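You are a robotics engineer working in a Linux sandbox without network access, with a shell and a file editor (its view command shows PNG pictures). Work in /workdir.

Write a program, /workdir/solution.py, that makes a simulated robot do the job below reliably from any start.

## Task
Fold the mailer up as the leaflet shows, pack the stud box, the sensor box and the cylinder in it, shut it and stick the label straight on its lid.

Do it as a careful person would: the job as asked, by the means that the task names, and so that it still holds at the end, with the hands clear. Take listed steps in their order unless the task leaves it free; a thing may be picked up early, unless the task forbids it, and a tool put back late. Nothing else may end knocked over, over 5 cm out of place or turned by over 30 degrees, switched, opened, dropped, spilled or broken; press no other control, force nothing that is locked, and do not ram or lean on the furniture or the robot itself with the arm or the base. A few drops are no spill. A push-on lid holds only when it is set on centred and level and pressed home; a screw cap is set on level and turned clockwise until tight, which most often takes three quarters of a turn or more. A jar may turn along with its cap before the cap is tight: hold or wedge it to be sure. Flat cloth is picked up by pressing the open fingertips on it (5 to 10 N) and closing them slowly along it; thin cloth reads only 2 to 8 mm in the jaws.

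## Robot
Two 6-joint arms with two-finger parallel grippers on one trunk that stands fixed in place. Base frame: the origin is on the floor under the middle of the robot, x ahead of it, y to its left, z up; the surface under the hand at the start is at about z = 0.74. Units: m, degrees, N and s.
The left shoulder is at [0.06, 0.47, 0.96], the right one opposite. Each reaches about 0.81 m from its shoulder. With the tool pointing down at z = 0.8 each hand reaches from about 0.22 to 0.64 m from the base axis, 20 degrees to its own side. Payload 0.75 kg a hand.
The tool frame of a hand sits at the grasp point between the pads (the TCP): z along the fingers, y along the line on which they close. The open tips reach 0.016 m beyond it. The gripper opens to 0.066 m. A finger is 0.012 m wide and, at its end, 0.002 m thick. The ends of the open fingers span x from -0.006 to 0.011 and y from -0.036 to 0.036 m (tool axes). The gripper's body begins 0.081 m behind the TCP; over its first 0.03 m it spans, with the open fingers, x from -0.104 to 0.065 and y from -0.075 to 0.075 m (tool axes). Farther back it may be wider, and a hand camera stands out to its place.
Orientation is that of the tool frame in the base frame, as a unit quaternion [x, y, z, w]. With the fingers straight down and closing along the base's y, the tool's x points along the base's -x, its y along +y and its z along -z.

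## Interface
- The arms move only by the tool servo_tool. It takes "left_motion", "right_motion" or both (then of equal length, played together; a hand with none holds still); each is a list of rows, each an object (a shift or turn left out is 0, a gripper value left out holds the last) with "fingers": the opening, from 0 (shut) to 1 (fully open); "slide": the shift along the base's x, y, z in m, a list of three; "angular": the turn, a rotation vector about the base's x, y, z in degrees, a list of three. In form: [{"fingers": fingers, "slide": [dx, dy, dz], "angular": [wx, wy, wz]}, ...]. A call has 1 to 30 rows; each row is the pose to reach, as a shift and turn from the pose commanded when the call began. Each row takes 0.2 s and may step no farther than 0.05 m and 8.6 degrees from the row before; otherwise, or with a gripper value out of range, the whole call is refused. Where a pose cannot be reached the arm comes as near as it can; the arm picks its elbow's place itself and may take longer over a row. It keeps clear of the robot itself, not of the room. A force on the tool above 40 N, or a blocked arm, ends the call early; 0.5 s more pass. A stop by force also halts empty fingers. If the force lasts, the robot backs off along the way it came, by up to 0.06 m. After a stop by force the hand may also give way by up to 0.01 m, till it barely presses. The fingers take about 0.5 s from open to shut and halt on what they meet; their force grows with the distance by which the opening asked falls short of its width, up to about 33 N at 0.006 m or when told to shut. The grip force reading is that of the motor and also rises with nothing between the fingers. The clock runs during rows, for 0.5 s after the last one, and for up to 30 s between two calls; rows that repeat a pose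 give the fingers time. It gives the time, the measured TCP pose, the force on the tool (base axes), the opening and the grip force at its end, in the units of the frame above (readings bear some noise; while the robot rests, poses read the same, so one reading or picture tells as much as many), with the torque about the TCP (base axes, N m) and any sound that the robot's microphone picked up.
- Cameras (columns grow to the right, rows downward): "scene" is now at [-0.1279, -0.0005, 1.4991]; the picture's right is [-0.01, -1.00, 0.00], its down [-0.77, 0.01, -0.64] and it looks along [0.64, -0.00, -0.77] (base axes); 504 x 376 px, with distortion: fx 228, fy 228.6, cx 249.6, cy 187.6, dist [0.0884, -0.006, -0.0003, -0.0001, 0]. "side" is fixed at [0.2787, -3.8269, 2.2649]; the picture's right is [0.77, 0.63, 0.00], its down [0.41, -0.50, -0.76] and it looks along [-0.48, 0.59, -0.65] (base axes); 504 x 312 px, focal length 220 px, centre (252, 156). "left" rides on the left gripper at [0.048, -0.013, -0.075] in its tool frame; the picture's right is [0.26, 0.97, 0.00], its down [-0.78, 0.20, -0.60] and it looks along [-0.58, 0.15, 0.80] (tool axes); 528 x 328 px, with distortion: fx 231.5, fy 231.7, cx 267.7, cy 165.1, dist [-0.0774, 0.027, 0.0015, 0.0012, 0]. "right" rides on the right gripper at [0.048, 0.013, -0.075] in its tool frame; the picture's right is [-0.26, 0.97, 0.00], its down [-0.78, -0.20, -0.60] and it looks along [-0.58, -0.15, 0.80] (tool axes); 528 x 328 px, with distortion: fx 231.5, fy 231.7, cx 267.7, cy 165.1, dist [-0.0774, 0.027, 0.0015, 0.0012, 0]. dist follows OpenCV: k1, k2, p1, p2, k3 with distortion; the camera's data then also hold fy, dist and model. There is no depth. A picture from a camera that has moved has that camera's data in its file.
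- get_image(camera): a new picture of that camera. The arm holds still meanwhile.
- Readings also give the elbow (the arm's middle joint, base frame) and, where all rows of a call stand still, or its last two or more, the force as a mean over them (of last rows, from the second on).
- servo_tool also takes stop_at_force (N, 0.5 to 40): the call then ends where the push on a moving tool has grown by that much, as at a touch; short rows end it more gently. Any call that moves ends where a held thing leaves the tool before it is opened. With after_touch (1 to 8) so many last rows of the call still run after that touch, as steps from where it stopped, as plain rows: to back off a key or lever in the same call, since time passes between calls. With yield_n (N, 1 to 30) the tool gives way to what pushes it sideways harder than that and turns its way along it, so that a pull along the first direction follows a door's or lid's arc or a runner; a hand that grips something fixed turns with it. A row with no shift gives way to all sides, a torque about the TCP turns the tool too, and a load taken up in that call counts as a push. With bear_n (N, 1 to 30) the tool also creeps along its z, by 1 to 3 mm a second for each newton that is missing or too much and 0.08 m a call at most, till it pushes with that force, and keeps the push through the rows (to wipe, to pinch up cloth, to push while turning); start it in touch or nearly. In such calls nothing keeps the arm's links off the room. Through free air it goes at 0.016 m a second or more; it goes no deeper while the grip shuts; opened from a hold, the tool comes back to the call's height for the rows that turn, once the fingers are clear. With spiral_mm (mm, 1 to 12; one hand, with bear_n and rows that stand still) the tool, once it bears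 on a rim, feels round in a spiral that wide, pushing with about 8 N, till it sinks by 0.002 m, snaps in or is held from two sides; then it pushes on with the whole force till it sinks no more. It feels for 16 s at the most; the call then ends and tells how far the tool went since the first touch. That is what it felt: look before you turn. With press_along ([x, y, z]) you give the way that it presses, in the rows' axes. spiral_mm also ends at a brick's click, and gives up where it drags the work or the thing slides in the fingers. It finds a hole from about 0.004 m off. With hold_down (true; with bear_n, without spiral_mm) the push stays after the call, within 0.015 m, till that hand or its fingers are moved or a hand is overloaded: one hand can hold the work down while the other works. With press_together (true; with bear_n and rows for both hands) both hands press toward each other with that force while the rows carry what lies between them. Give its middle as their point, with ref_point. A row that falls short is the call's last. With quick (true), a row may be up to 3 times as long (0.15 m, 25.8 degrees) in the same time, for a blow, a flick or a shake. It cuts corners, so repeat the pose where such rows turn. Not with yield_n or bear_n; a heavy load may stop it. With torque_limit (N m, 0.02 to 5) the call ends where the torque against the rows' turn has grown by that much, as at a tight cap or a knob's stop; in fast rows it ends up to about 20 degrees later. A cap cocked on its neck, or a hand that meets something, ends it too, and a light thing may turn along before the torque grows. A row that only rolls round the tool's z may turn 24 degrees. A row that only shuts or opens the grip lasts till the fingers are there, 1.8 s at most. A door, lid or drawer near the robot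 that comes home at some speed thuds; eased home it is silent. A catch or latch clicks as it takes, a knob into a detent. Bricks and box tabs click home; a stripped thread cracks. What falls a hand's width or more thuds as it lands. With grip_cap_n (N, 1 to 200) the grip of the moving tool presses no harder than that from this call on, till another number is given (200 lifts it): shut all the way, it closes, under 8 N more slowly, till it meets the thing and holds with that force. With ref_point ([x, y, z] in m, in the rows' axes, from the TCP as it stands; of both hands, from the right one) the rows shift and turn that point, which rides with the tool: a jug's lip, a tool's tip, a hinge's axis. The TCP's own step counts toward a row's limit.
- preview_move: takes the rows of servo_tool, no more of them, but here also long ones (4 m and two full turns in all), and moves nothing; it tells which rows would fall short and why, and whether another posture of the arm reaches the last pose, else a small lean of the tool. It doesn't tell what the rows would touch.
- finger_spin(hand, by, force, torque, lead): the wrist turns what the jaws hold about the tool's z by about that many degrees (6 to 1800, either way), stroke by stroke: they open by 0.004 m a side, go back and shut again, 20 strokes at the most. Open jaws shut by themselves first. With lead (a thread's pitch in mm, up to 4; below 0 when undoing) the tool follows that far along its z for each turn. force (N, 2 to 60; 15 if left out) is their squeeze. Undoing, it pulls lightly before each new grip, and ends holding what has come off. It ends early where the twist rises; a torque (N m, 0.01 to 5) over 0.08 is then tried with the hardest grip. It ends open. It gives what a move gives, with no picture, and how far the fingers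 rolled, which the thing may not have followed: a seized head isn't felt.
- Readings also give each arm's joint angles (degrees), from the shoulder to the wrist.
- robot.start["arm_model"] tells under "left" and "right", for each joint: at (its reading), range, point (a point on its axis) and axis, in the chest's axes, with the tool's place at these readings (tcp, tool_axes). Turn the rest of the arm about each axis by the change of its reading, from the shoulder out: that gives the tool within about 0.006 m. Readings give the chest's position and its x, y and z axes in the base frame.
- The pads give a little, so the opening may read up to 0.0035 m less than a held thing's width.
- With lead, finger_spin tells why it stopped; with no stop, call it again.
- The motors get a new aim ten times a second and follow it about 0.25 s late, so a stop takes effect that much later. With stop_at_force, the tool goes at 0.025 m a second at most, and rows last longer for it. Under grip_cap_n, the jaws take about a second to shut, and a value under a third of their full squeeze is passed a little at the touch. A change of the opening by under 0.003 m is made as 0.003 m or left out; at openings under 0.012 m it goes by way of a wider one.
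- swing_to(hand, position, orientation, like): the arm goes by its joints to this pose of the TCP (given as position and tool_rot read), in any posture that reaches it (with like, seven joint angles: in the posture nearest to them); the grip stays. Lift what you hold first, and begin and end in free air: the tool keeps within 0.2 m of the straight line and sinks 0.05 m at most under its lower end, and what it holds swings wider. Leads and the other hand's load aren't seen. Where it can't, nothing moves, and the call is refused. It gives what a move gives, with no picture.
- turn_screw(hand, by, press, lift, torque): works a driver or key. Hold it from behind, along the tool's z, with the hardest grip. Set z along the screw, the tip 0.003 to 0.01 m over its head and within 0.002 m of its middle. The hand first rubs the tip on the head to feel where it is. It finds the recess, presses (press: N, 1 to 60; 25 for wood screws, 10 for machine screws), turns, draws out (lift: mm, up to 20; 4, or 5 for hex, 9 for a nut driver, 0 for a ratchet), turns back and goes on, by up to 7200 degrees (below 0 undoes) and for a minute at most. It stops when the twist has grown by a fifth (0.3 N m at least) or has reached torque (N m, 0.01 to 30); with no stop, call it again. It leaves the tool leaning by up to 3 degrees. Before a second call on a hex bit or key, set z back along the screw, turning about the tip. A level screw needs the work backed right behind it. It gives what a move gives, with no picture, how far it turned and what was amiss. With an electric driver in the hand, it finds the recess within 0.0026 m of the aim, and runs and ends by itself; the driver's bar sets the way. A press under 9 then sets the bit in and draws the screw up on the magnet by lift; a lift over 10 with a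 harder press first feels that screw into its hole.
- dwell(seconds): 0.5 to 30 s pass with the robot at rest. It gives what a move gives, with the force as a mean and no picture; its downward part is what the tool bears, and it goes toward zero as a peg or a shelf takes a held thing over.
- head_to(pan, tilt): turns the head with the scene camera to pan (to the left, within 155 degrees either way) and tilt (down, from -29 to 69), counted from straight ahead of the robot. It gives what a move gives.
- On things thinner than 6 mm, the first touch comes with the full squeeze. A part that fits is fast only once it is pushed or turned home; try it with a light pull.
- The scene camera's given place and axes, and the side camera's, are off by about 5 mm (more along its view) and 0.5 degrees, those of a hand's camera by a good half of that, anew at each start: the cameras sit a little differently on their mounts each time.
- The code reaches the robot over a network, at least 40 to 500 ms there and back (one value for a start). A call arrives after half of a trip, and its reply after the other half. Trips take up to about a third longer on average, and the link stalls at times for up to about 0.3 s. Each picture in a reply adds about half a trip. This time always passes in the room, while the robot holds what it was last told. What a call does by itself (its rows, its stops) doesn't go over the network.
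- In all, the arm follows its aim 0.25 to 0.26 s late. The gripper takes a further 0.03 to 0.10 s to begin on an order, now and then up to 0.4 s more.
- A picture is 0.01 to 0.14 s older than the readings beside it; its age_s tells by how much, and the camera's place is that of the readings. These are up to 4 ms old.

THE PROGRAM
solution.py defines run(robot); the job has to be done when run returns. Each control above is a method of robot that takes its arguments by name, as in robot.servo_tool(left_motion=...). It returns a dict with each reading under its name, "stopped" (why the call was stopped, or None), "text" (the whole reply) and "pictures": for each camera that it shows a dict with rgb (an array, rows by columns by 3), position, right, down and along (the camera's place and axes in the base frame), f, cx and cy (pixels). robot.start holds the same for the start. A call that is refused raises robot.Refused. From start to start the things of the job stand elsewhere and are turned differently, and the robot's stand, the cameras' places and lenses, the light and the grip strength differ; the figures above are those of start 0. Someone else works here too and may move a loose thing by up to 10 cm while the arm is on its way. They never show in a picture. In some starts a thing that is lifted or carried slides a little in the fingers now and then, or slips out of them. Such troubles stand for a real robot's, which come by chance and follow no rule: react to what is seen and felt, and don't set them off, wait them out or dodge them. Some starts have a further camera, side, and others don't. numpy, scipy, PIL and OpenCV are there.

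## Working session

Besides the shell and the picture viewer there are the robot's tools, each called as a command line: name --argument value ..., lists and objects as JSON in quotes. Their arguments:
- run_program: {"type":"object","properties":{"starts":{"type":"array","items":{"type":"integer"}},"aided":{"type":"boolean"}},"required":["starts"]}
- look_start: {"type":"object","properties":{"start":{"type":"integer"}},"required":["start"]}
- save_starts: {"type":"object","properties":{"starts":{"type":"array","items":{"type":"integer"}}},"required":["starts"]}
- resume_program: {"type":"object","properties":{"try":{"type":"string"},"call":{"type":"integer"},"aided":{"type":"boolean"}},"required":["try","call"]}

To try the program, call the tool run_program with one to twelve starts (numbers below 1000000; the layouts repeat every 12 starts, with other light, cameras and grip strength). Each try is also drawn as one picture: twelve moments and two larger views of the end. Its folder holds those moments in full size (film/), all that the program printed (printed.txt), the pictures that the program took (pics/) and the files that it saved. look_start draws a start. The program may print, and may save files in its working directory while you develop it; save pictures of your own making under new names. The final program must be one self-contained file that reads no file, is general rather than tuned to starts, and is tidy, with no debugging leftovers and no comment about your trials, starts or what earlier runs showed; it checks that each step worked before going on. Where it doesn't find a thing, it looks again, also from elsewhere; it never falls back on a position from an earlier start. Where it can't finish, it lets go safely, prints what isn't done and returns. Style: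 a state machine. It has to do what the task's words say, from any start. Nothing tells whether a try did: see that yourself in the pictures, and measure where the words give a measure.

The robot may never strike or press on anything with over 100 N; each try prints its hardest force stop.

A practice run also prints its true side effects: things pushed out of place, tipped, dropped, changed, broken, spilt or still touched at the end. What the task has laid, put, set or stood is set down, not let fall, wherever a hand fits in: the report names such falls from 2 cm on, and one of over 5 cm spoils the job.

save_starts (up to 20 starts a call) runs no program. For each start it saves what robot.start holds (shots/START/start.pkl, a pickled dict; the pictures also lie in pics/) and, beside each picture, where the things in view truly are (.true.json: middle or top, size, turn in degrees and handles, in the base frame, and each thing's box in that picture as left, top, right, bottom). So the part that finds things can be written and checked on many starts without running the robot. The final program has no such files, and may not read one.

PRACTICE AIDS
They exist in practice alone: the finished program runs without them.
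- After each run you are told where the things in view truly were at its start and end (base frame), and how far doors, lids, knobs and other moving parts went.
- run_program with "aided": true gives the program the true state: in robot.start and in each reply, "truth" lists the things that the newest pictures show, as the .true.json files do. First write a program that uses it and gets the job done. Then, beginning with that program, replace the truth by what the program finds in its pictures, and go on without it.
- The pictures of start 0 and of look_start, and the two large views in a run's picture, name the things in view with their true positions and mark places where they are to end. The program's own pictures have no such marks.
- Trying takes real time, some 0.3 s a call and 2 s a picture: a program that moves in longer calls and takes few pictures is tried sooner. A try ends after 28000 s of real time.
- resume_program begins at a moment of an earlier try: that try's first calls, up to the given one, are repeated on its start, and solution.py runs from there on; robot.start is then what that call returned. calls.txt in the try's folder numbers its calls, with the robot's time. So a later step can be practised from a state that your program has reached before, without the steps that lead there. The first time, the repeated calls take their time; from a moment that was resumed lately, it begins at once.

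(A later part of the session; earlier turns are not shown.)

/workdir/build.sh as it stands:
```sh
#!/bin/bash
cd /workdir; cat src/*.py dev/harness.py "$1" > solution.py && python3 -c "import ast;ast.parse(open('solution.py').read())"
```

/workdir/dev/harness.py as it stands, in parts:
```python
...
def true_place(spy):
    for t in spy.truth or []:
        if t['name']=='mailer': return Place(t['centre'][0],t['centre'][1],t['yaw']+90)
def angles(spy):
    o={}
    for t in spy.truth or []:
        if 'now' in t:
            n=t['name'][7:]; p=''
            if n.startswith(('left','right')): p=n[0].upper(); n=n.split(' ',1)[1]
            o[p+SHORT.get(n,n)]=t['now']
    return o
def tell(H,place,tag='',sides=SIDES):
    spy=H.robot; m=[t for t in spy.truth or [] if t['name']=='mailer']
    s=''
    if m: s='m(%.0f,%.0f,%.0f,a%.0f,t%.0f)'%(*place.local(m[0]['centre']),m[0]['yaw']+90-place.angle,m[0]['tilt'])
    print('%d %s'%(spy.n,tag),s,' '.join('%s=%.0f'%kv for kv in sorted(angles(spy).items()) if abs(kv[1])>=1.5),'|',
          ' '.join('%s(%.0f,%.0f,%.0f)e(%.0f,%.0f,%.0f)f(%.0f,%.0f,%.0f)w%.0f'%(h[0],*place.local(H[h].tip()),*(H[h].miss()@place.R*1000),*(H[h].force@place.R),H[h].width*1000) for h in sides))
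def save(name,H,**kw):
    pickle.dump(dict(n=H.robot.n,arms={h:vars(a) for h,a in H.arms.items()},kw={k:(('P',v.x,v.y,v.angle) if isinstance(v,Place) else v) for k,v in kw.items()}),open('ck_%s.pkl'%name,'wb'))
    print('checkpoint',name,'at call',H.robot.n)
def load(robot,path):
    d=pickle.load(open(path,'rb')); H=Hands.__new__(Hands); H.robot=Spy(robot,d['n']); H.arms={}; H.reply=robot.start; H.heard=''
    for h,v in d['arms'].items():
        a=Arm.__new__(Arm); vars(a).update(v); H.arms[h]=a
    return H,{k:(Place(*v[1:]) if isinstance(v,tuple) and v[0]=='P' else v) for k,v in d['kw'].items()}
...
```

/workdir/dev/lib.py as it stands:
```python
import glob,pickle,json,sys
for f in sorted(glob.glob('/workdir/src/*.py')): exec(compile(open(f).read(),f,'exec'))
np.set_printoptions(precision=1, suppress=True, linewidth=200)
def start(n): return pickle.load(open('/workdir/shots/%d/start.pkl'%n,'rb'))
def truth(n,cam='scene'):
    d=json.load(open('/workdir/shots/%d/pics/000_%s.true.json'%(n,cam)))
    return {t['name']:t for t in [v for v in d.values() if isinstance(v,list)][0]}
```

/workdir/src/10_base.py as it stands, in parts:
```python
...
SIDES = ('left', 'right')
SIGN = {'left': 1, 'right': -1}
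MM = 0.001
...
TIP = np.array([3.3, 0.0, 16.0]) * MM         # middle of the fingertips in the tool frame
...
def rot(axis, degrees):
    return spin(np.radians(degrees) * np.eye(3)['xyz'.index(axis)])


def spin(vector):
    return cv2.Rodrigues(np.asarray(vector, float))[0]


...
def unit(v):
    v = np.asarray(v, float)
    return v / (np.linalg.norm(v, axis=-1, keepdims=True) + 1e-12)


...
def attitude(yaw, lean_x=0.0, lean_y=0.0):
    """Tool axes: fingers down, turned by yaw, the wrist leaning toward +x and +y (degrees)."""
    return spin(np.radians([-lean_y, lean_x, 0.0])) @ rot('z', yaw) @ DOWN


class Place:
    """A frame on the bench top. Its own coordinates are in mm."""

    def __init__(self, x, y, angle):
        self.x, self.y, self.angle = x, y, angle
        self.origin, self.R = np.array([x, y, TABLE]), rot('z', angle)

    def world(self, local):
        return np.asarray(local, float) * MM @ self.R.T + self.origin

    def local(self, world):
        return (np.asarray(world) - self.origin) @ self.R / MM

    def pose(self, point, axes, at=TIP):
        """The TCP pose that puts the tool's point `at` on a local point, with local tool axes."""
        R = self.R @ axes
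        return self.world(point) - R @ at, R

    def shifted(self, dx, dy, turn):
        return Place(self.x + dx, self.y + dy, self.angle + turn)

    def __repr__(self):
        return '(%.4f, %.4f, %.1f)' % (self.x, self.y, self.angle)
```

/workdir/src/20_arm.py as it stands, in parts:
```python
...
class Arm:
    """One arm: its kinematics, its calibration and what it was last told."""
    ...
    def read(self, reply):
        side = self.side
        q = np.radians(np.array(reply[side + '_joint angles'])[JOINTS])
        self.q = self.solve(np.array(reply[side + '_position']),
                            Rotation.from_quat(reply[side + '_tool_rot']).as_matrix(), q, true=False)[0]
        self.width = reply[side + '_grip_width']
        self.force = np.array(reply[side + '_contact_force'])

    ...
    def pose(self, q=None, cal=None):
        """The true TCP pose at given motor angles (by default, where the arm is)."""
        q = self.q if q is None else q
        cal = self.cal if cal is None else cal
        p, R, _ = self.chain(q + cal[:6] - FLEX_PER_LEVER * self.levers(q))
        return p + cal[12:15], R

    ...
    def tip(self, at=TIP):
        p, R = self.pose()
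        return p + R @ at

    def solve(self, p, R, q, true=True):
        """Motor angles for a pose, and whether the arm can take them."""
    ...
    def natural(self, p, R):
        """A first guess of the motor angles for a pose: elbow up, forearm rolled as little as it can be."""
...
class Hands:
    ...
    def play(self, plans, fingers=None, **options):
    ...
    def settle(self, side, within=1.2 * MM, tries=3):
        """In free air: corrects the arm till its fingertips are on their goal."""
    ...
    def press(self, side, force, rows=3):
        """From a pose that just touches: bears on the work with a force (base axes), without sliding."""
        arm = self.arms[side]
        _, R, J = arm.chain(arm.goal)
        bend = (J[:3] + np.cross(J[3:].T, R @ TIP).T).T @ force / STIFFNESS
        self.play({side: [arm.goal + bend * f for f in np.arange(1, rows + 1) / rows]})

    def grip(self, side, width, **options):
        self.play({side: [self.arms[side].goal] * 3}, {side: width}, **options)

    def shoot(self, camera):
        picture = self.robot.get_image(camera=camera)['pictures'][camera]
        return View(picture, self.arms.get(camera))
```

View /workdir/pics/m.png

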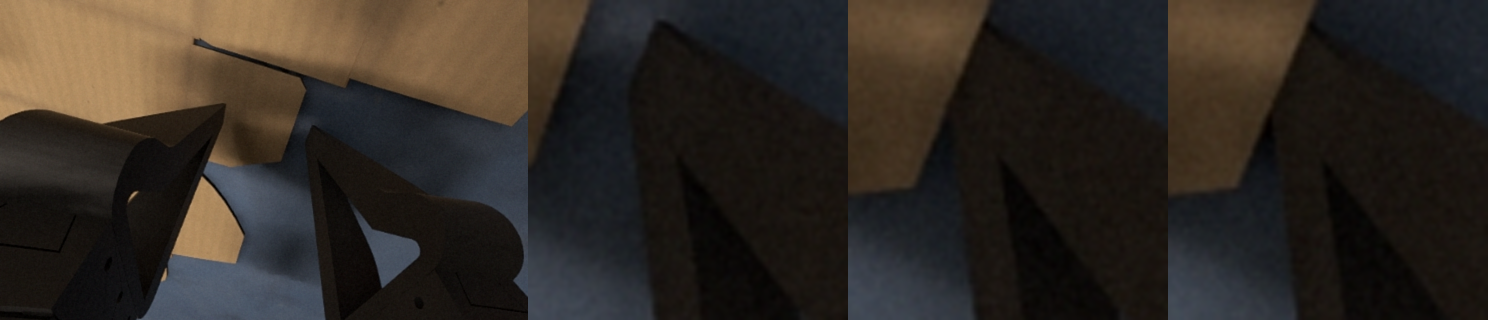

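```bash
cd /workdir
cat > src/25_box.py <<'E'


# ---------------------------------------------------------------- the mailer

def mirrored(half):
    return list(half) + [(x, -y) for x, y in half[::-1]]


def panel_table():
    """For each panel: its parent, a point on its crease, the crease's axis, and its outline on the flat blank."""
    panels = {'floor': (None, (0, 0), (0, 0), mirrored([(-56.5, 98.2), (56.5, 98.2)])),
              'front': ('floor', (-56.5, 0), (0, 1), mirrored([(-56.5, 95), (-119.5, 95)])),
              'back': ('floor', (56.5, 0), (0, -1), mirrored([(56.5, 95), (119.5, 95)])),
              'lid': ('back', (119.5, 0), (0, -1), mirrored([(119.5, 87), (229.5, 87)])),
              'flap': ('lid', (229.5, 0), (0, -1), mirrored([(229.5, 83), (270, 83), (283, 77), (288.7, 64)]))}
    ear = [(60, 95), (60, 147.5), (103, 147.5), (117, 122), (117, 95)]
    for side, s in SIGN.items():
        for name, parent, outline in (
                ('outer', 'floor', [(-58, 98.2), (-58, 161.3), (58, 161.3), (58, 98.2)]),
                ('top', side + ' outer', [(-55, 161.3), (-55, 168.1), (55, 168.1), (55, 161.3)]),
                ('inner', side + ' top', [(-54.5, 168.1), (-52.5, 230), (52.5, 230), (54.5, 168.1)]),
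                ('front ear', 'front', [(-x, y) for x, y in ear]),
                ('back ear', 'back', ear),
                ('wing', 'lid', [(121, 87), (127, 103.5), (136.5, 117.5), (150, 130.5), (169, 141), (204.5, 141),
                                 (223.5, 87)])):
            panels[side + ' ' + name] = (parent, (0, s * outline[0][1]), (s, 0), [(x, s * y) for x, y in outline])
    return panels


PANELS = panel_table()
CARD = 3.0                                    # thickness of the card in mm; the creases lie in its middle


def panel_frames(folds):
    """For each panel the turn and shift that take its points on the flat blank to where they are folded to."""
    frames = {'floor': (np.eye(3), np.zeros(3))}
    for name, (parent, point, axis, _) in PANELS.items():
        if parent:
            R, t = frames[parent]
            turn, point = spin(np.radians(folds.get(name, 0.0)) * np.r_[axis, 0]), np.r_[point, CARD / 2]
            frames[name] = (R @ turn, R @ (point - turn @ point) + t)
    return frames


def on_panel(name, folds, x, y, lift=0.0):
    """Where a point of the flat blank is once folded; lift counts from the middle of the card to its upper face."""
    R, t = panel_frames(folds)[name]
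    return R @ [x, y, CARD / 2 + lift] + t
E
cat > dev/clear.py <<'E'
exec(open('/workdir/dev/lib.py').read())
def hand_parts(side,w):
    """convex parts as vertex lists, tool mm"""
    def bx(x,y,z): return np.array([[a,b,c] for a in x for b in y for c in z],float)
    P={}
    for s,n in((1,'f+'),(-1,'f-')):
        def sec(z,x,t): return [[a,s*(w/2+b),z] for a in x for b in(0,t)]
        P[n+'tip']=np.array(sec(16,(-1.8,8.4),1.5)+sec(0,(-7.5,11),7.5))
        P[n]=np.array(sec(0,(-7.5,11),7.5)+sec(-20,(-16,16),15)+sec(-50,(-30,27),27)+sec(-77,(-30,20),27))
    cy=-13*SIGN[side]
    P['rail']=bx((-30,20),(-75,75),(-77,-102)); P['cam']=bx((20,64),(cy-17,cy+17),(-72,-100))
    P['d405']=bx((-30,-110),(-25,25),(-95,-140)); P['body']=bx((-30,30),(-32,32),(-102,-215))
    return P
from scipy.spatial import ConvexHull
_c={}
def hand_geo(side,w):
    k=(side,round(w))
    if k not in _c:
        G={}
        for n,V in hand_parts(side,w).items():
            h=ConvexHull(V); E={tuple(sorted((s[i],s[(i+1)%3]))) for s in h.simplices for i in range(3)}
            pts=np.vstack([np.linspace(V[a],V[b],int(np.linalg.norm(V[a]-V[b])/5)+2) for a,b in E])
            G[n]=(pts,h.equations,[(V[a],V[b]) for a,b in E])
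        _c[k]=G
    return _c[k]
def hand_local(place,side,pose,w):
    p,R=pose; t=place.local(p); R=place.R.T@R
    return {n:(pts@R.T+t,np.c_[eq[:,:3]@R.T,eq[:,3]-(eq[:,:3]@R.T)@t],[(R@a+t,R@b+t) for a,b in E]) for n,(pts,eq,E) in hand_geo(side,w).items()}
def box_local(folds):
    G={}
    for n,(R,t) in panel_frames(folds).items():
        o=np.array(PANELS[n][3],float); V=np.vstack([np.c_[o,o[:,0]*0+z] for z in(0,3)])@R.T+t; m=(V[:len(o)]+V[len(o):])/2
        E=list(zip(m,np.roll(m,1,0)))
        G[n]=(np.vstack([np.linspace(a,b,int(np.linalg.norm(a-b)/4)+2) for a,b in E]),ConvexHull(V).equations,E)
    return G
def gap(a,b):
    f=lambda p,eq:(p@eq[:,:3].T+eq[:,3]).max(1).min()
    return min(f(a[0],b[1]),f(b[0],a[1]))
ARMS={s:Arm(start(2),s) for s in SIDES}
def check(tag,place,folds,hands,show=8,draw=None):
    """hands: {side:(pose,width mm)}"""
    B=box_local(folds); G={s:hand_local(place,s,p,w) for s,(p,w) in hands.items()}; out=[]
    for s,g in G.items():
        a=ARMS[s]; q,ok=a.solve(*hands[s][0],a.natural(*hands[s][0]))
        out.append('%s%s q=%s'%(s[0].upper(),'' if ok else ' UNREACH',np.round(np.degrees(q)).astype(int).tolist()))
        for n,part in g.items():
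            W=place.world(part[0]); d=np.maximum(W[:,0]-.14,W[:,2]-.9).min()*1000
            if d<25: out.append('%s/DECK %.0f'%(n,d))
            if 'tip' not in n and part[0][:,2].min()<22 and n[0]!='f' or part[0][:,2].min()<-1: out.append('%s/table %.0f'%(n,part[0][:,2].min()))
            for m,pan in B.items():
                d=gap(part,pan)
                if d<show: out.append('%s/%s %.0f'%(n,m.replace('left ','L').replace('right ','R'),d))
    if len(G)==2:
        d=min((gap(a,b),n,m) for n,a in G['left'].items() for m,b in G['right'].items()); out.append('HANDS %.0f %s-%s'%d)
    print(tag,'|',', '.join(out))
    if draw is not None:
        im=np.full((330,1260,3),255,np.uint8)
        for k,(f,o) in enumerate(((lambda p:(-p[1],-p[0]),(240,190)),(lambda p:(-p[1],-p[2]),(700,310)),(lambda p:(p[0],-p[2]),(1080,310)))):
            for g,c in [(B,(0,110,190))]+[(g,(200,0,0) if s=='left' else (0,150,0)) for s,g in G.items()]:
                for part in g.values():
                    for a,b in part[2]: cv2.line(im,tuple((np.array(f(a))*.8+o).astype(int)),tuple((np.array(f(b))*.8+o).astype(int)),c,1)
        cv2.putText(im,tag,(5,15),0,.5,(0,0,0)); draw.append(im)
E
cat > /tmp/c1.py <<'E'
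exec(open('/workdir/dev/clear.py').read())
def pointing(z,x):
    z=unit(z); y=unit(np.cross(z,x)); return np.array([np.cross(y,z),y,z]).T
P=Place(.30,.03,0); D=[]
hold=(P.pose([-10,-60,4],attitude(90,0,-25)),20)
for b,l in((0,0),(10,20),(30,30),(45,35)):
    f={'back':b,'lid':l}; p=on_panel('lid',f,219.5,98)
    A=spin(np.radians([0,-(b+l)*.4,0]))@rot('z',20)@attitude(-90,12,20)
    check('lift %d %d'%(b,l),P,f,{'left':(P.pose(p,A,TIP+[0,.015,0]),30),'right':hold},draw=D if b==45 else None)
hold=(P.pose([-25,-150,4],attitude(90,0,-30)),20)
for b,l in((20,13),(15,10),(60,5),(100,-10),(162,-50),(90,-18)):
    f={'back':b,'lid':l}; R=panel_frames(f)['lid'][0]; A=R@pointing([-.5,-.866,0],[-1,0,0])
    check('crank %d %d'%(b,l),P,f,{'left':(P.pose(on_panel('lid',f,195,80),A),66 if b<30 else 3),'right':hold},show=5,draw=D if b in(20,162) else None)
cv2.imwrite('/workdir/pics/m.png',np.vstack(D))
E
python3 /tmp/c1.py
```

```text
lift 0 0 | L q=[30, 53, 68, 27, 55, -55], f+tip/lid 5, f+tip/Lwing -0, f-tip/lid 4, f-tip/Lwing 3, R q=[57, 36, 104, 35, 24, -64], f+tip/floor -1, f-tip/floor -1, HANDS 120 f--rail
lift 10 20 | L q=[33, 38, 85, 23, 42, -55], f+tip/lid 5, f+tip/Lwing -0, R q=[57, 36, 104, 35, 24, -64], f+tip/floor -1, f-tip/floor -1, HANDS 95 rail-d405
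lift 30 30 | L q=[40, 23, 102, 13, 27, -46], f+tip/lid 5, f+tip/Lwing -1, R q=[57, 36, 104, 35, 24, -64], f+tip/floor -1, f-tip/floor -1, HANDS 69 rail-d405
lift 45 35 | L q=[46, 14, 114, -7, 18, -25], f+tip/lid 6, f+tip/Lwing -1, f+/lid 8, R q=[57, 36, 104, 35, 24, -64], f+tip/floor -1, f-tip/floor -1, HANDS 59 rail-d405
crank 20 13 | L q=[19, 64, 62, 73, 86, -65], rail/table 19, R q=[49, 27, 126, 80, 20, -117], f+tip/Router -1, f+tip/Rtop 4, f-tip/Router -1, f-tip/Rtop 4, HANDS 157 f-tip-d405
crank 15 10 | L UNREACH q=[18, 71, 52, 75, 91, -56], rail/table -5, R q=[49, 27, 126, 80, 20, -117], f+tip/Router -1, f+tip/Rtop 4, f-tip/Router -1, f-tip/Rtop 4, HANDS 167 f-tip-d405
crank 60 5 | L q=[23, 36, 98, 75, 65, -99], f+tip/lid -0, f+tip/Lwing -0, f+/lid 1, f+/Lwing -0, f-tip/lid -0, f-tip/Lwing -0, f-/lid 1, f-/Lwing -0, R q=[49, 27, 126, 80, 20, -117], f+tip/Router -1, f+tip/Rtop 4, f-tip/Router -1, f-tip/Rtop 4, HANDS 145 f+tip-d405
crank 100 -10 | L q=[31, 18, 124, 94, 48, -135], f+tip/lid -0, f+tip/Lwing -0, f+/lid 1, f+/Lwing -0, f-tip/lid -0, f-tip/Lwing -0, f-/lid 1, f-/Lwing -0, R q=[49, 27, 126, 80, 20, -117], f+tip/Router -1, f+tip/Rtop 4, f-tip/Router -1, f-tip/Rtop 4, HANDS 153 f+tip-d405
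crank 162 -50 | L q=[46, 20, 144, 142, 49, 166], f+tip/lid -0, f+tip/Lwing -0, f+/lid 1, f+/Lwing -0, f-tip/lid -0, f-tip/Lwing -0, f-/lid 1, f-/Lwing -0, R q=[49, 27, 126, 80, 20, -117], f+tip/Router -1, f+tip/Rtop 4, f-tip/Router -1, f-tip/Rtop 4, HANDS 141 f+tip-d405
crank 90 -18 | L q=[26, 27, 110, 80, 59, -109], f+tip/lid -0, f+tip/Lwing -0, f+/lid 1, f+/Lwing -0, f-tip/lid -0, f-tip/Lwing -0, f-/lid 1, f-/Lwing -0, R q=[49, 27, 126, 80, 20, -117], f+tip/Router -1, f+tip/Rtop 4, f-tip/Router -1, f-tip/Rtop 4, HANDS 151 f+tip-d405
```

View /workdir/pics/m.png

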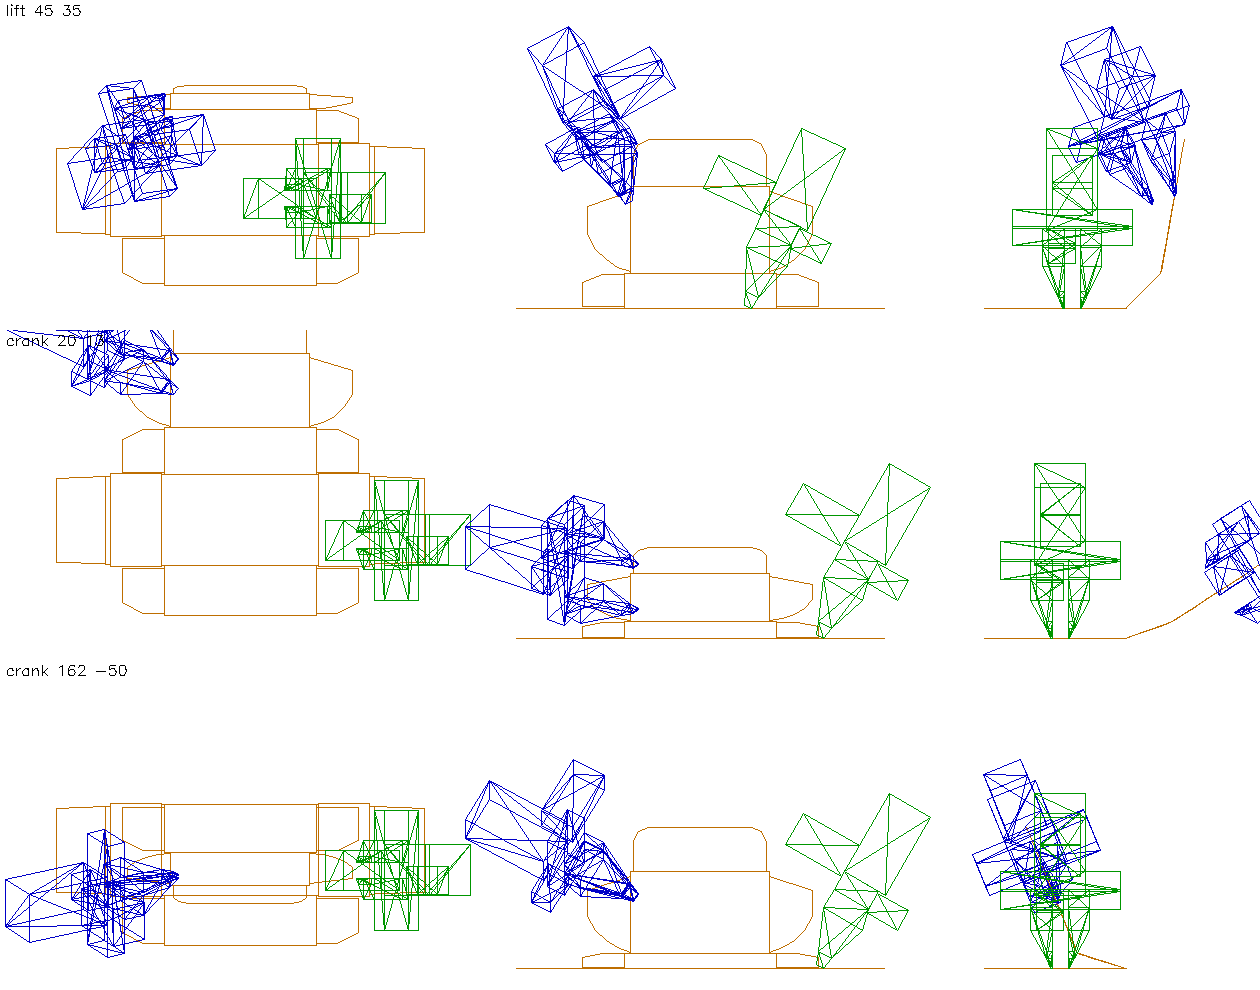

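```bash
cd /workdir
python3 - <<'E'
s=open('/workdir/src/10_base.py').read()
s=s.replace('''class Place:''','''def pointing(along, camera_side):
    """Tool axes with the fingers along one direction and the hand camera toward another."""
    z = unit(along)
    y = unit(np.cross(z, camera_side))
    return np.array([np.cross(y, z), y, z]).T


def polar(centre, outward, radius, degrees):
    """A point on an upright circle; the angle counts upward from the level direction outward."""
    a = np.radians(degrees)
    return np.asarray(centre, float) + radius * (np.cos(a) * np.r_[outward, 0] + [0, 0, np.sin(a)])


class Place:''')
open('/workdir/src/10_base.py','w').write(s)
E
cat > src/60_fold.py <<'E'


# ---------------------------------------------------------------- folding

def pad(axes, toward, opening):
    """The tip of the pad, in the tool frame, of the finger that lies toward a local direction."""
    return TIP + [0, np.sign(axes[:, 1] @ np.r_[toward, 0][:3]) * opening / 2, 0]


class Folder:
    def __init__(self, hands, place):
        self.hands, self.place, self.folds = hands, place, {}

    def go(self, side, *steps, at=TIP, **options):
        """Moves through (local point, local tool axes) steps and gives the local point reached."""
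        self.hands.go(side, *[self.place.pose(point, axes, at) for point, axes in steps], **options)
        return self.place.local(self.hands[side].tip(at))

    def swing(self, side, point, axes, opening, at=TIP):
        self.hands.swing({side: self.place.pose(point, axes, at)}, {side: opening})

    def hold(self, side, x, y, axes, opening, force=6.0):
        """Pins the card to the bench with the fingertips."""
        self.go(side, ([x, y, 12], axes), fingers=opening)
        self.hands.settle(side)
        self.go(side, ([x, y, CARD + 1], axes), speed=0.03)
        self.hands.press(side, np.array([0, 0, -force]))

    def let_go(self, side, height):
        arm = self.hands[side]
        p, R = arm.pose()
        self.hands.play({side: [arm.q.copy()]})
        self.hands.go(side, (p + [0, 0, 8 * MM], R), (p + [0, 0, height * MM], R))

    def catch_edge(self, side, edge, outward, axes, at):
        """Skims a fingertip over the bench until it pushes on an edge of the card. True if it was stopped there."""
        edge, out = np.r_[edge, 0], np.r_[outward, 0]

        def to(gap, z):
            return self.go(side, (edge + gap * out + [0, 0, z], axes), at=at, speed=0.05)

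        to(12, 10)
        self.hands.settle(side)
        wanted = to(12, -2)[2] + 0.7
        to(16, 8)
        z = 2 * wanted - to(9, wanted)[2]
        z += 0.5 * (wanted - to(4, z)[2])
        return (to(-10, z) - edge) @ out > -7
E
cat > dev/e4.py <<'E'
def look(F):
    F.place=true_place(F.hands.robot)
def T(F,tag,sides=SIDES): tell(F.hands,F.place,tag,sides)
def run(robot):
    H,d=load(robot,'/workdir/runs/006_start2/ck_cal.pkl'); F=Folder(H,d['P'])
    A=attitude(90,0,-15)
    F.swing('right',[0,-130,50],A,.064); F.hold('right',0,-130,A,.064,4)
    for goal in (Place(.30,.02,12),Place(.30,.03,0)):
        F.place=goal; F.go('right',([0,-130,0],A),speed=.05); T(F,'drag',['right'])
    F.let_go('right',30); look(F)
    A=attitude(90,0,-25); F.go('right',([-10,-60,30],A),fingers=.02); F.hold('right',-10,-60,A,.02); look(F)
    out=unit([163,58]); A=rot('z',20)@attitude(-90,12,20); at=pad(A,out,.03); edge=np.array([219.5,98])
    F.swing('left',np.r_[edge+12*out,60],A,.03,at)
    print(F.catch_edge('left',edge,out,A,at)); T(F,'caught')
    def arc(r,a): return (polar([56.5,95,1.5],[1,0],r,a),rot('y',-.45*a)@A)
    for a in (10,30,50,70):
        F.go('left',*[arc(154,b) for b in range(max(a-15,2),a+1,4)],arc(154,a),at=at,speed=.08); T(F,'a%d'%a,['left'])
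    F.go('left',arc(185,70),at=at); T(F,'off',[]); H.shoot('scene')
    save('lifted',H,P=F.place)
    F.let_go('right',30); look(F)
    A=attitude(90,0,-30); F.go('right',([-25,-145,30],A)); F.hold('right',-25,-145,A,.02); look(F)
    def grasp(b,l,back=0,tilt=0):
        f={'back':b,'lid':l}; R=panel_frames(f)['lid'][0]; A=R@rot('x',tilt)@pointing([-.5,-.866,0],[-1,0,0])
        return on_panel('lid',f,195,80)-back*A[:,2],A
    p,A=grasp(18,15,0,25); R=panel_frames({'back':18,'lid':15})['lid'][0]
    F.go('left',(p+R@[40,100,60],A),fingers=.066); F.go('left',(p+R@[35,80,0],A),(p,A)); T(F,'fork',['left'])
    F.go('left',grasp(40,15)); H.grip('left',0); T(F,'pinch',['left'])
    for b,l in ((70,5),(100,-12),(130,-32),(150,-43),(162,-50),(130,-35),(90,-18)):
        F.go('left',grasp(b,l),speed=.08); T(F,'crank %d %d'%(b,l))
    H.grip('left',.05); F.go('left',grasp(90,-18,110)); T(F,'free',[]); H.shoot('scene')
    save('back',H,P=F.place)
E
./build.sh dev/e4.py
```

```text
(no output)
```

resume_program --try "006_start2" --call 25 --aided true

```text
start 2: the program crashed; ended at 144 s after 45 calls; force stops 0; side effects: spares box right side is still touched; picture: runs/016_start2/film.png
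truly, at the start (base frame, m): mailer middle [0.291, 0.009, 0.741], turned -95.0 degrees; stud box middle [0.233, 0.347, 0.749], turned -79.0 degrees; mailer inside top [0.295, 0.008, 0.743], turned -95.0 degrees; sensor box middle [0.373, 0.317, 0.748], turned -90.0 degrees; cylinder middle [0.52, 0.319, 0.748], turned 50.0 degrees; label middle [0.449, -0.286, 0.815], turned -99.0 degrees; mailer back wall middle [0.379, 0.0, 0.741], turned to -0.0 degrees (shut 90.0, open 0.0); mailer right outer wall middle [0.279, -0.121, 0.741], turned to -0.0 degrees (shut 90.0, open 0.0); mailer front wall middle [0.204, 0.017, 0.741], turned to 0.0 degrees (shut 90.0, open 0.0); mailer right back ear middle [0.366, -0.119, 0.741], turned to 0.0 degrees (shut 90.0, open 0.0); mailer right wall top middle [0.276, -0.155, 0.741], turned to 0.0 degrees (shut 90.0, open 0.0); mailer right inner wall middle [0.272, -0.189, 0.741], turned to 0.0 degrees (shut 90.0, open 0.0); mailer left outer wall middle [0.303, 0.138, 0.741], turned to -0.0 degrees (shut 90.0, open 0.0); mailer lid middle [0.465, -0.008, 0.741], turned to -0.0 degrees (shut 90.0, open 0.0); mailer left back ear middle [0.389, 0.12, 0.741], turned to 0.0 degrees (shut 90.0, open 0.0); mailer left front ear middle [0.216, 0.136, 0.741], turned to -0.0 degrees (shut 90.0, open 0.0)
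truly, at the end (base frame, m): mailer middle [0.3, 0.036, 0.742], turned -86.0 degrees; stud box middle [0.233, 0.347, 0.749], turned -79.0 degrees; mailer inside top [0.304, 0.036, 0.743], turned -86.0 degrees; sensor box middle [0.373, 0.317, 0.748], turned -90.0 degrees; cylinder middle [0.52, 0.319, 0.748], turned 50.0 degrees; label middle [0.449, -0.286, 0.815], turned -99.0 degrees; mailer right outer wall middle [0.308, -0.094, 0.741], turned to -0.1 degrees (shut 90.0, open 0.0); mailer right wall top middle [0.31, -0.129, 0.741], turned to 0.4 degrees (shut 90.0, open 0.0); mailer right inner wall middle [0.313, -0.163, 0.742], turned to -0.0 degrees (shut 90.0, open 0.0); mailer right front ear middle [0.221, -0.09, 0.742], turned to 0.0 degrees (shut 90.0, open 0.0); mailer right back ear middle [0.394, -0.079, 0.742], turned to 0.0 degrees (shut 90.0, open 0.0); mailer left outer wall middle [0.292, 0.165, 0.742], turned to -0.0 degrees (shut 90.0, open 0.0); mailer left wall top middle [0.29, 0.2, 0.742], turned to 0.0 degrees (shut 90.0, open 0.0); mailer left back ear middle [0.379, 0.161, 0.742], turned to 0.0 degrees (shut 90.0, open 0.0); mailer front wall middle [0.213, 0.03, 0.742], turned to 0.1 degrees (shut 90.0, open 0.0); mailer left front ear middle [0.206, 0.15, 0.742], turned to 0.0 degrees (shut 90.0, open 0.0)
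truly, parts that move: mailer back wall turns from 90 (shut) to 0 (open) degrees: -0 at the start, -0 to 6.2 on the way, 0.1 at the end; mailer right outer wall turns from 90 (shut) to 0 (open) degrees: -0 at the start, -0.1 to 0.1 on the way, -0.1 at the end; mailer front wall turns from 90 (shut) to 0 (open) degrees: 0 at the start, 0 to 0.1 on the way, 0.1 at the end; mailer right back ear turns from 90 (shut) to 0 (open) degrees: 0 at the start, 0 to 0.1 on the way, 0 at the end; mailer right wall top turns from 90 (shut) to 0 (open) degrees: 0 at the start, 0 to 0.4 on the way, 0.4 at the end; mailer right inner wall turns from 90 (shut) to 0 (open) degrees: 0 at the start, 0 to 0 on the way, -0 at the end; mailer left outer wall turns from 90 (shut) to 0 (open) degrees: -0 at the start, -0 to -0 on the way, -0 at the end; mailer lid turns from 90 (shut) to 0 (open) degrees: -0 at the start, -0.4 to 4.3 on the way, -0.2 at the end
30 drag m(9,3,1,a-5,t0)  | r(-0,-127,4)e(-0,3,4)f(-8,-3,8)w66
31 drag m(-1,5,1,a3,t0)  | r(6,-129,5)e(6,1,5)f(4,2,2)w66
True
48 caught m(-2,-1,1,a0,t0)  | l(200,95,8)e(4,5,1)f(9,-3,-3)w31 r(-11,-61,6)e(4,6,11)f(0,1,15)w20
49 a10 m(-2,-1,1,a0,t0) B=6 Lw=2 lid=4 | l(197,95,30)e(3,5,0)f(9,-3,-2)w31
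50 a30 m(-2,-1,1,a0,t0)  | l(176,91,79)e(1,1,1)f(5,-3,-2)w30
51 a50 m(-2,-1,1,a0,t0)  | l(142,91,118)e(1,0,1)f(4,-4,-1)w30
52 a70 m(-2,-1,1,a0,t0)  | l(95,91,143)e(-0,0,1)f(5,-4,-1)w30
53 off m(-2,-1,1,a0,t0)  | 
checkpoint lifted at call 54
65 fork m(-1,0,2,a0,t0)  | l(178,81,63)e(-1,1,1)f(-5,3,3)w66
67 pinch m(-1,0,2,a0,t0)  | l(149,82,104)e(1,2,-0)f(5,-3,-3)w0
68 crank 70 5 m(-1,0,2,a0,t0)  | l(97,82,134)e(-0,2,0)f(4,-2,-2)w0 r(-29,-145,5)e(4,6,8)f(3,5,11)w20
69 crank 100 -12 m(-1,0,2,a0,t0)  | l(49,81,139)e(1,1,0)f(4,-2,-2)w0 r(-29,-145,5)e(4,6,8)f(3,4,10)w20
70 crank 130 -32 m(-1,0,2,a0,t0)  | l(7,82,126)e(2,2,1)f(3,-2,-3)w0 r(-29,-145,5)e(3,6,8)f(3,5,11)w20
Traceback (most recent call last):
  File "solution.py", line 758, in run
    F.go('left',grasp(b,l),speed=.08); T(F,'crank %d %d'%(b,l))
    ~~~~^^^^^^^^^^^^^^^^^^^^^^^^^^^^^
  File "solution.py", line 645, in go
    self.hands.go(side, *[self.place.pose(point, axes, at) for point, axes in steps], **options)
    ~~~~~~~~~~~~~^^^^^^^^^^^^^^^^^^^^^^^^^^^^^^^^^^^^^^^^^^^^^^^^^^^^^^^^^^^^^^^^^^^^^^^^^^^^^^^
  File "solution.py", line 289, in go
    self.move({side: poses}, speed, None if fingers is None else {side: fingers}, **options)
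    ~~~~~~~~~^^^^^^^^^^^^^^^^^^^^^^^^^^^^^^^^^^^^^^^^^^^^^^^^^^^^^^^^^^^^^^^^^^^^^^^^^^^^^^^
  File "solution.py", line 252, in move
    self.play({side: self.trace(side, poses, speed) for side, poses in paths.items()}, fingers, **options)
                     ~~~~~~~~~~^^^^^^^^^^^^^^^^^^^^
  File "solution.py", line 245, in trace
    raise Trouble('the %s hand cannot reach %s' % (side, np.round(p, 3)))
<run_path>.Trouble: the left hand cannot reach [0.3 0.1 0.9]
```

```bash
cd /workdir && cat > /tmp/c1.py <<'E'
exec(open('/workdir/dev/clear.py').read())
print(np.degrees(ARMS['left'].limits).T)
def grasp(b,l,steep,tilt=0,x=195,y=80,lift=0):
    f={'back':b,'lid':l}; R=panel_frames(f)['lid'][0]; A=R@rot('z',-steep)@rot('x',tilt)@pointing([0,-1,0],[-1,0,0])
    return on_panel('lid',f,x,y,lift),A,f
for P in(Place(.30,.0,0),Place(.31,.07,0)):
  for a in((0,27,35,30,205,105,12),(0,20,35,30,205,105,12),(20,35,40,20,205,100,30),(40,25,50,0),(70,10,50),(100,-10,50),(130,-35,50),(162,-57,50),(90,-18,50)):
    p,A,f=grasp(*a)
    check(str(a[:3]),P,f,{'left':(P.pose(p,A),66 if a[0]<50 else 3)},show=-1 if a[0]>50 else 8)
E
python3 /tmp/c1.py
```

```text
[[-175. -104.    2. -175. -105. -175.]
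 [ 175.   70.  178.  175.  126.  175.]]
(0, 27, 35) | L q=[24, 52, 71, 55, 64, -52]
(0, 20, 35) | L q=[23, 58, 63, 54, 71, -45]
(20, 35, 40) | L q=[29, 33, 95, 60, 50, -76], f+tip/Lwing -1, f+/Lwing 6
(40, 25, 50) | L q=[30, 43, 75, 50, 70, -73]
(70, 10, 50) | L q=[35, 27, 96, 50, 51, -82]
(100, -10, 50) | L q=[42, 17, 111, 54, 36, -89]
(130, -35, 50) | L q=[47, 14, 120, 63, 26, -98]
(162, -57, 50) | L q=[56, 14, 130, 111, 12, -147]
(90, -18, 50) | L q=[34, 29, 94, 51, 58, -78]
(0, 27, 35) | L q=[16, 49, 77, 53, 67, -58]
(0, 20, 35) | L q=[16, 55, 68, 52, 74, -51]
(20, 35, 40) | L q=[20, 30, 100, 59, 55, -84], f+tip/Lwing -1, f+/Lwing 6
(40, 25, 50) | L q=[22, 39, 82, 49, 72, -80]
(70, 10, 50) | L q=[26, 23, 104, 51, 55, -91]
(100, -10, 50) | L q=[32, 12, 119, 56, 41, -100]
(130, -35, 50) | L q=[37, 8, 129, 66, 31, -110]
(162, -57, 50) | L q=[45, 8, 140, 109, 19, -154]
(90, -18, 50) | L q=[26, 25, 101, 51, 62, -86]
```

```bash
cd /workdir && cat > dev/e4.py <<'E'
def look(F):
    F.place=true_place(F.hands.robot)
def T(F,tag,sides=SIDES): tell(F.hands,F.place,tag,sides)
def run(robot):
    H,d=load(robot,'/workdir/runs/006_start2/ck_cal.pkl'); F=Folder(H,d['P'])
    A=attitude(90,0,-15)
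    F.swing('right',[0,-130,50],A,.064); F.hold('right',0,-130,A,.064,4)
    F.place=Place(.30,.03,1.5); F.go('right',([0,-130,0],A),speed=.05)
    F.let_go('right',30); look(F)
    A=attitude(90,0,-25); F.go('right',([-10,-60,30],A),fingers=.02); F.hold('right',-10,-60,A,.02); look(F)
    out=unit([163,58]); A=rot('z',20)@attitude(-90,8,12); at=pad(A,out,.04); edge=np.array([219.5,98])
    F.swing('left',np.r_[edge+12*out,60],A,.04,at)
    print(F.catch_edge('left',edge,out,A,at)); T(F,'caught')
    def arc(r,a): return (polar([119.5,93,1.5],[1,0],r,a),rot('y',-.3*a)@A)
    for a in (10,30,50,70):
        F.go('left',*[arc(85,b) for b in range(max(a-15,2),a+1,4)],arc(85,a),at=at,speed=.08); T(F,'a%d'%a,['left'])
    F.go('left',arc(125,70),at=at); T(F,'off',[]); H.shoot('scene')
    save('lifted',H,P=F.place)
    if angles(H.robot)['lid']<15: return
    F.let_go('right',30); look(F)
    A=attitude(90,0,-30); F.go('right',([-25,-140,30],A)); F.hold('right',-25,-140,A,.02); look(F)
    def grasp(b,l,steep,tilt=0,x=195,y=80,lift=0,back=0):
        f={'back':b,'lid':l}; R=panel_frames(f)['lid'][0]; A=R@rot('z',-steep)@rot('x',tilt)@pointing([0,-1,0],[-1,0,0])
        return on_panel('lid',f,x,y,lift)-back*A[:,2],A
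    F.go('left',grasp(0,27,35,30,235,165,70),fingers=.066)
    F.go('left',grasp(0,27,35,30,230,150,10),grasp(0,27,35,30,205,105,10)); T(F,'fork',['left'])
    F.go('left',grasp(20,35,40,20,205,100,30)); T(F,'up',['left'])
    F.go('left',grasp(30,35,50,0,195,80,15),grasp(40,25,50)); T(F,'in',['left']); H.grip('left',0); T(F,'pinch',['left'])
    for b,l in ((70,10),(100,-12),(130,-38),(150,-55),(162,-65),(130,-42),(90,-20)):
        F.go('left',grasp(b,l,50),speed=.08); T(F,'crank %d %d'%(b,l))
    H.grip('left',.05); F.go('left',grasp(90,-20,50,back=100)); T(F,'free',[]); H.shoot('scene')
    save('back',H,P=F.place)
E
./build.sh dev/e4.py
```

```text
(no output)
```

resume_program --try "006_start2" --call 25 --aided true

```text
start 2: the program crashed; ended at 140 s after 43 calls; force stops 1, the hardest at 40 N; side effects: spares box lid is still touched; spares box right side is still touched; picture: runs/017_start2/film.png
truly, at the start (base frame, m): mailer middle [0.291, 0.009, 0.741], turned -95.0 degrees; stud box middle [0.233, 0.347, 0.749], turned -79.0 degrees; mailer inside top [0.295, 0.008, 0.743], turned -95.0 degrees; sensor box middle [0.373, 0.317, 0.748], turned -90.0 degrees; cylinder middle [0.52, 0.319, 0.748], turned 50.0 degrees; label middle [0.449, -0.286, 0.815], turned -99.0 degrees; mailer back wall middle [0.379, 0.0, 0.741], turned to -0.0 degrees (shut 90.0, open 0.0); mailer right outer wall middle [0.279, -0.121, 0.741], turned to -0.0 degrees (shut 90.0, open 0.0); mailer front wall middle [0.204, 0.017, 0.741], turned to 0.0 degrees (shut 90.0, open 0.0); mailer right back ear middle [0.366, -0.119, 0.741], turned to 0.0 degrees (shut 90.0, open 0.0); mailer right wall top middle [0.276, -0.155, 0.741],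 turned to 0.0 degrees (shut 90.0, open 0.0); mailer right inner wall middle [0.272, -0.189, 0.741], turned to 0.0 degrees (shut 90.0, open 0.0); mailer left outer wall middle [0.303, 0.138, 0.741], turned to -0.0 degrees (shut 90.0, open 0.0); mailer lid middle [0.465, -0.008, 0.741], turned to -0.0 degrees (shut 90.0, open 0.0); mailer left back ear middle [0.389, 0.12, 0.741], turned to 0.0 degrees (shut 90.0, open 0.0); mailer left front ear middle [0.216, 0.136, 0.741], turned to -0.0 degrees (shut 90.0, open 0.0)
truly, at the end (base frame, m): mailer middle [0.282, 0.032, 0.753], turned -82.0 degrees; stud box middle [0.233, 0.347, 0.749], turned -79.0 degrees; mailer inside top [0.286, 0.033, 0.754], turned -82.0 degrees; sensor box middle [0.373, 0.317, 0.748], turned -90.0 degrees; cylinder middle [0.52, 0.319, 0.748], turned 50.0 degrees; label middle [0.449, -0.286, 0.815], turned -99.0 degrees; mailer right outer wall middle [0.301, -0.096, 0.743], turned to 2.5 degrees (shut 90.0, open 0.0); mailer left lid wing middle [0.363, 0.146, 0.866], turned to -3.2 degrees (shut 90.0, open 0.0); mailer right wall top middle [0.307, -0.13, 0.741], turned to 2.9 degrees (shut 90.0, open 0.0); mailer right inner wall middle [0.312, -0.164, 0.742], turned to -0.0 degrees (shut 90.0, open 0.0); mailer right front ear middle [0.214, -0.099, 0.743], turned to 1.8 degrees (shut 90.0, open 0.0); mailer right back ear middle [0.375, -0.077, 0.766], turned to 0.9 degrees (shut 90.0, open 0.0); mailer lid middle [0.378, 0.038, 0.856], turned to 40.4 degrees (shut 90.0, open 0.0); mailer tuck flap middle [0.378, 0.03, 0.938], turned to -0.0 degrees (shut 90.0, open 0.0); mailer left back ear middle [0.34, 0.16, 0.786], turned to -0.0 degrees (shut 90.0, open 0.0); mailer right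 lid wing middle [0.394, -0.071, 0.847], turned to 0.1 degrees (shut 90.0, open 0.0)
truly, parts that move: mailer back wall turns from 90 (shut) to 0 (open) degrees: -0 at the start, -0 to 50.8 on the way, 50.8 at the end; mailer right outer wall turns from 90 (shut) to 0 (open) degrees: -0 at the start, -0.1 to 7.7 on the way, 2.5 at the end; mailer front wall turns from 90 (shut) to 0 (open) degrees: 0 at the start, 0 to 0.1 on the way, 0.1 at the end; mailer right back ear turns from 90 (shut) to 0 (open) degrees: 0 at the start, 0 to 0.9 on the way, 0.9 at the end; mailer right wall top turns from 90 (shut) to 0 (open) degrees: 0 at the start, 0 to 2.9 on the way, 2.9 at the end; mailer right inner wall turns from 90 (shut) to 0 (open) degrees: 0 at the start, 0 to 0 on the way, -0 at the end; mailer left outer wall turns from 90 (shut) to 0 (open) degrees: -0 at the start, -0 to -0 on the way, -0 at the end; mailer lid turns from 90 (shut) to 0 (open) degrees: -0 at the start, -0 to 50.2 on the way, 40.4 at the end
48 a10 m(-3,-2,1,a1,t0) B=4 lid=3 | l(192,94,20)e(7,8,2)f(10,-2,-3)w41
49 a30 m(-3,-2,1,a1,t0) B=10 Lw=4 lid=9 | l(184,95,47)e(10,8,3)f(11,-2,-1)w41
50 a50 m(-5,-2,1,a2,t0) B=17 Lw=6 lid=15 | l(170,96,72)e(15,10,7)f(12,1,0)w41
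51 a70 m(-5,-2,1,a2,t0) B=5 Lw=9 lid=50 | l(143,96,86)e(13,9,8)f(10,4,3)w41
52 off m(-5,-2,1,a2,t0) lid=18 | 
checkpoint lifted at call 53
63 fork m(0,0,2,a0,t0) B=2 lid=18 | l(190,105,50)e(-1,-0,1)f(2,-0,1)w66
64 up m(-0,-1,8,a0,t4) B=12 Lw=7 Rfe=4 Ro=4 lid=38 | l(142,103,111)e(2,3,0)f(7,-3,-3)w66
65 in m(-0,-1,15,a0,t8) B=12 Lw=3 Rfe=7 Ro=8 lid=38 | l(139,83,111)e(2,3,1)f(-5,4,-0)w66
66 pinch m(-3,-1,12,a1,t6) B=18 Lw=-3 Rfe=6 Ro=6 lid=48 | l(142,85,111)e(5,5,0)f(-1,4,2)w2
67 crank 70 10 m(-8,0,11,a3,t5) B=39 Lw=-3 Rfe=4 Ro=4 Rt=2 lid=44 | l(101,88,135)e(10,8,0)f(9,2,-1)w2 r(-27,-139,5)e(2,7,8)f(-1,1,17)w20
   [68] stops so far: 1, the hardest at 40 N
   [68] stopped in row 4 (right hand): the force on the tool passed its limit at 40 N (the readings are from after the stop); the commanded pose is now the measured one
Traceback (most recent call last):
  File "solution.py", line 759, in run
    F.go('left',grasp(b,l,50),speed=.08); T(F,'crank %d %d'%(b,l))
    ~~~~^^^^^^^^^^^^^^^^^^^^^^^^^^^^^^^^
  File "solution.py", line 645, in go
    self.hands.go(side, *[self.place.pose(point, axes, at) for point, axes in steps], **options)
    ~~~~~~~~~~~~~^^^^^^^^^^^^^^^^^^^^^^^^^^^^^^^^^^^^^^^^^^^^^^^^^^^^^^^^^^^^^^^^^^^^^^^^^^^^^^^
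  File "solution.py", line 289, in go
    self.move({side: poses}, speed, None if fingers is None else {side: fingers}, **options)
    ~~~~~~~~~^^^^^^^^^^^^^^^^^^^^^^^^^^^^^^^^^^^^^^^^^^^^^^^^^^^^^^^^^^^^^^^^^^^^^^^^^^^^^^^
  File "solution.py", line 252, in move
    self.play({side: self.trace(side, poses, speed) for side, poses in paths.items()}, fingers, **options)
    ~~~~~~~~~^^^^^^^^^^^^^^^^^^^^^^^^^^^^^^^^^^^^^^^^^^^^^^^^^^^^^^^^^^^^^^^^^^^^^^^^^^^^^^^^^^^^^^^^^^^^^
  File "solution.py", line 286, in play
    raise Trouble('a move was cut short: %s' % (self.reply["stopped"] or "out of reach"))
<run_path>.Trouble: a move was cut short: stopped in row 4 (right hand): the force on the tool passed its limit at 40 N (the readings are from after the stop); the commanded pose is now the measured one
```

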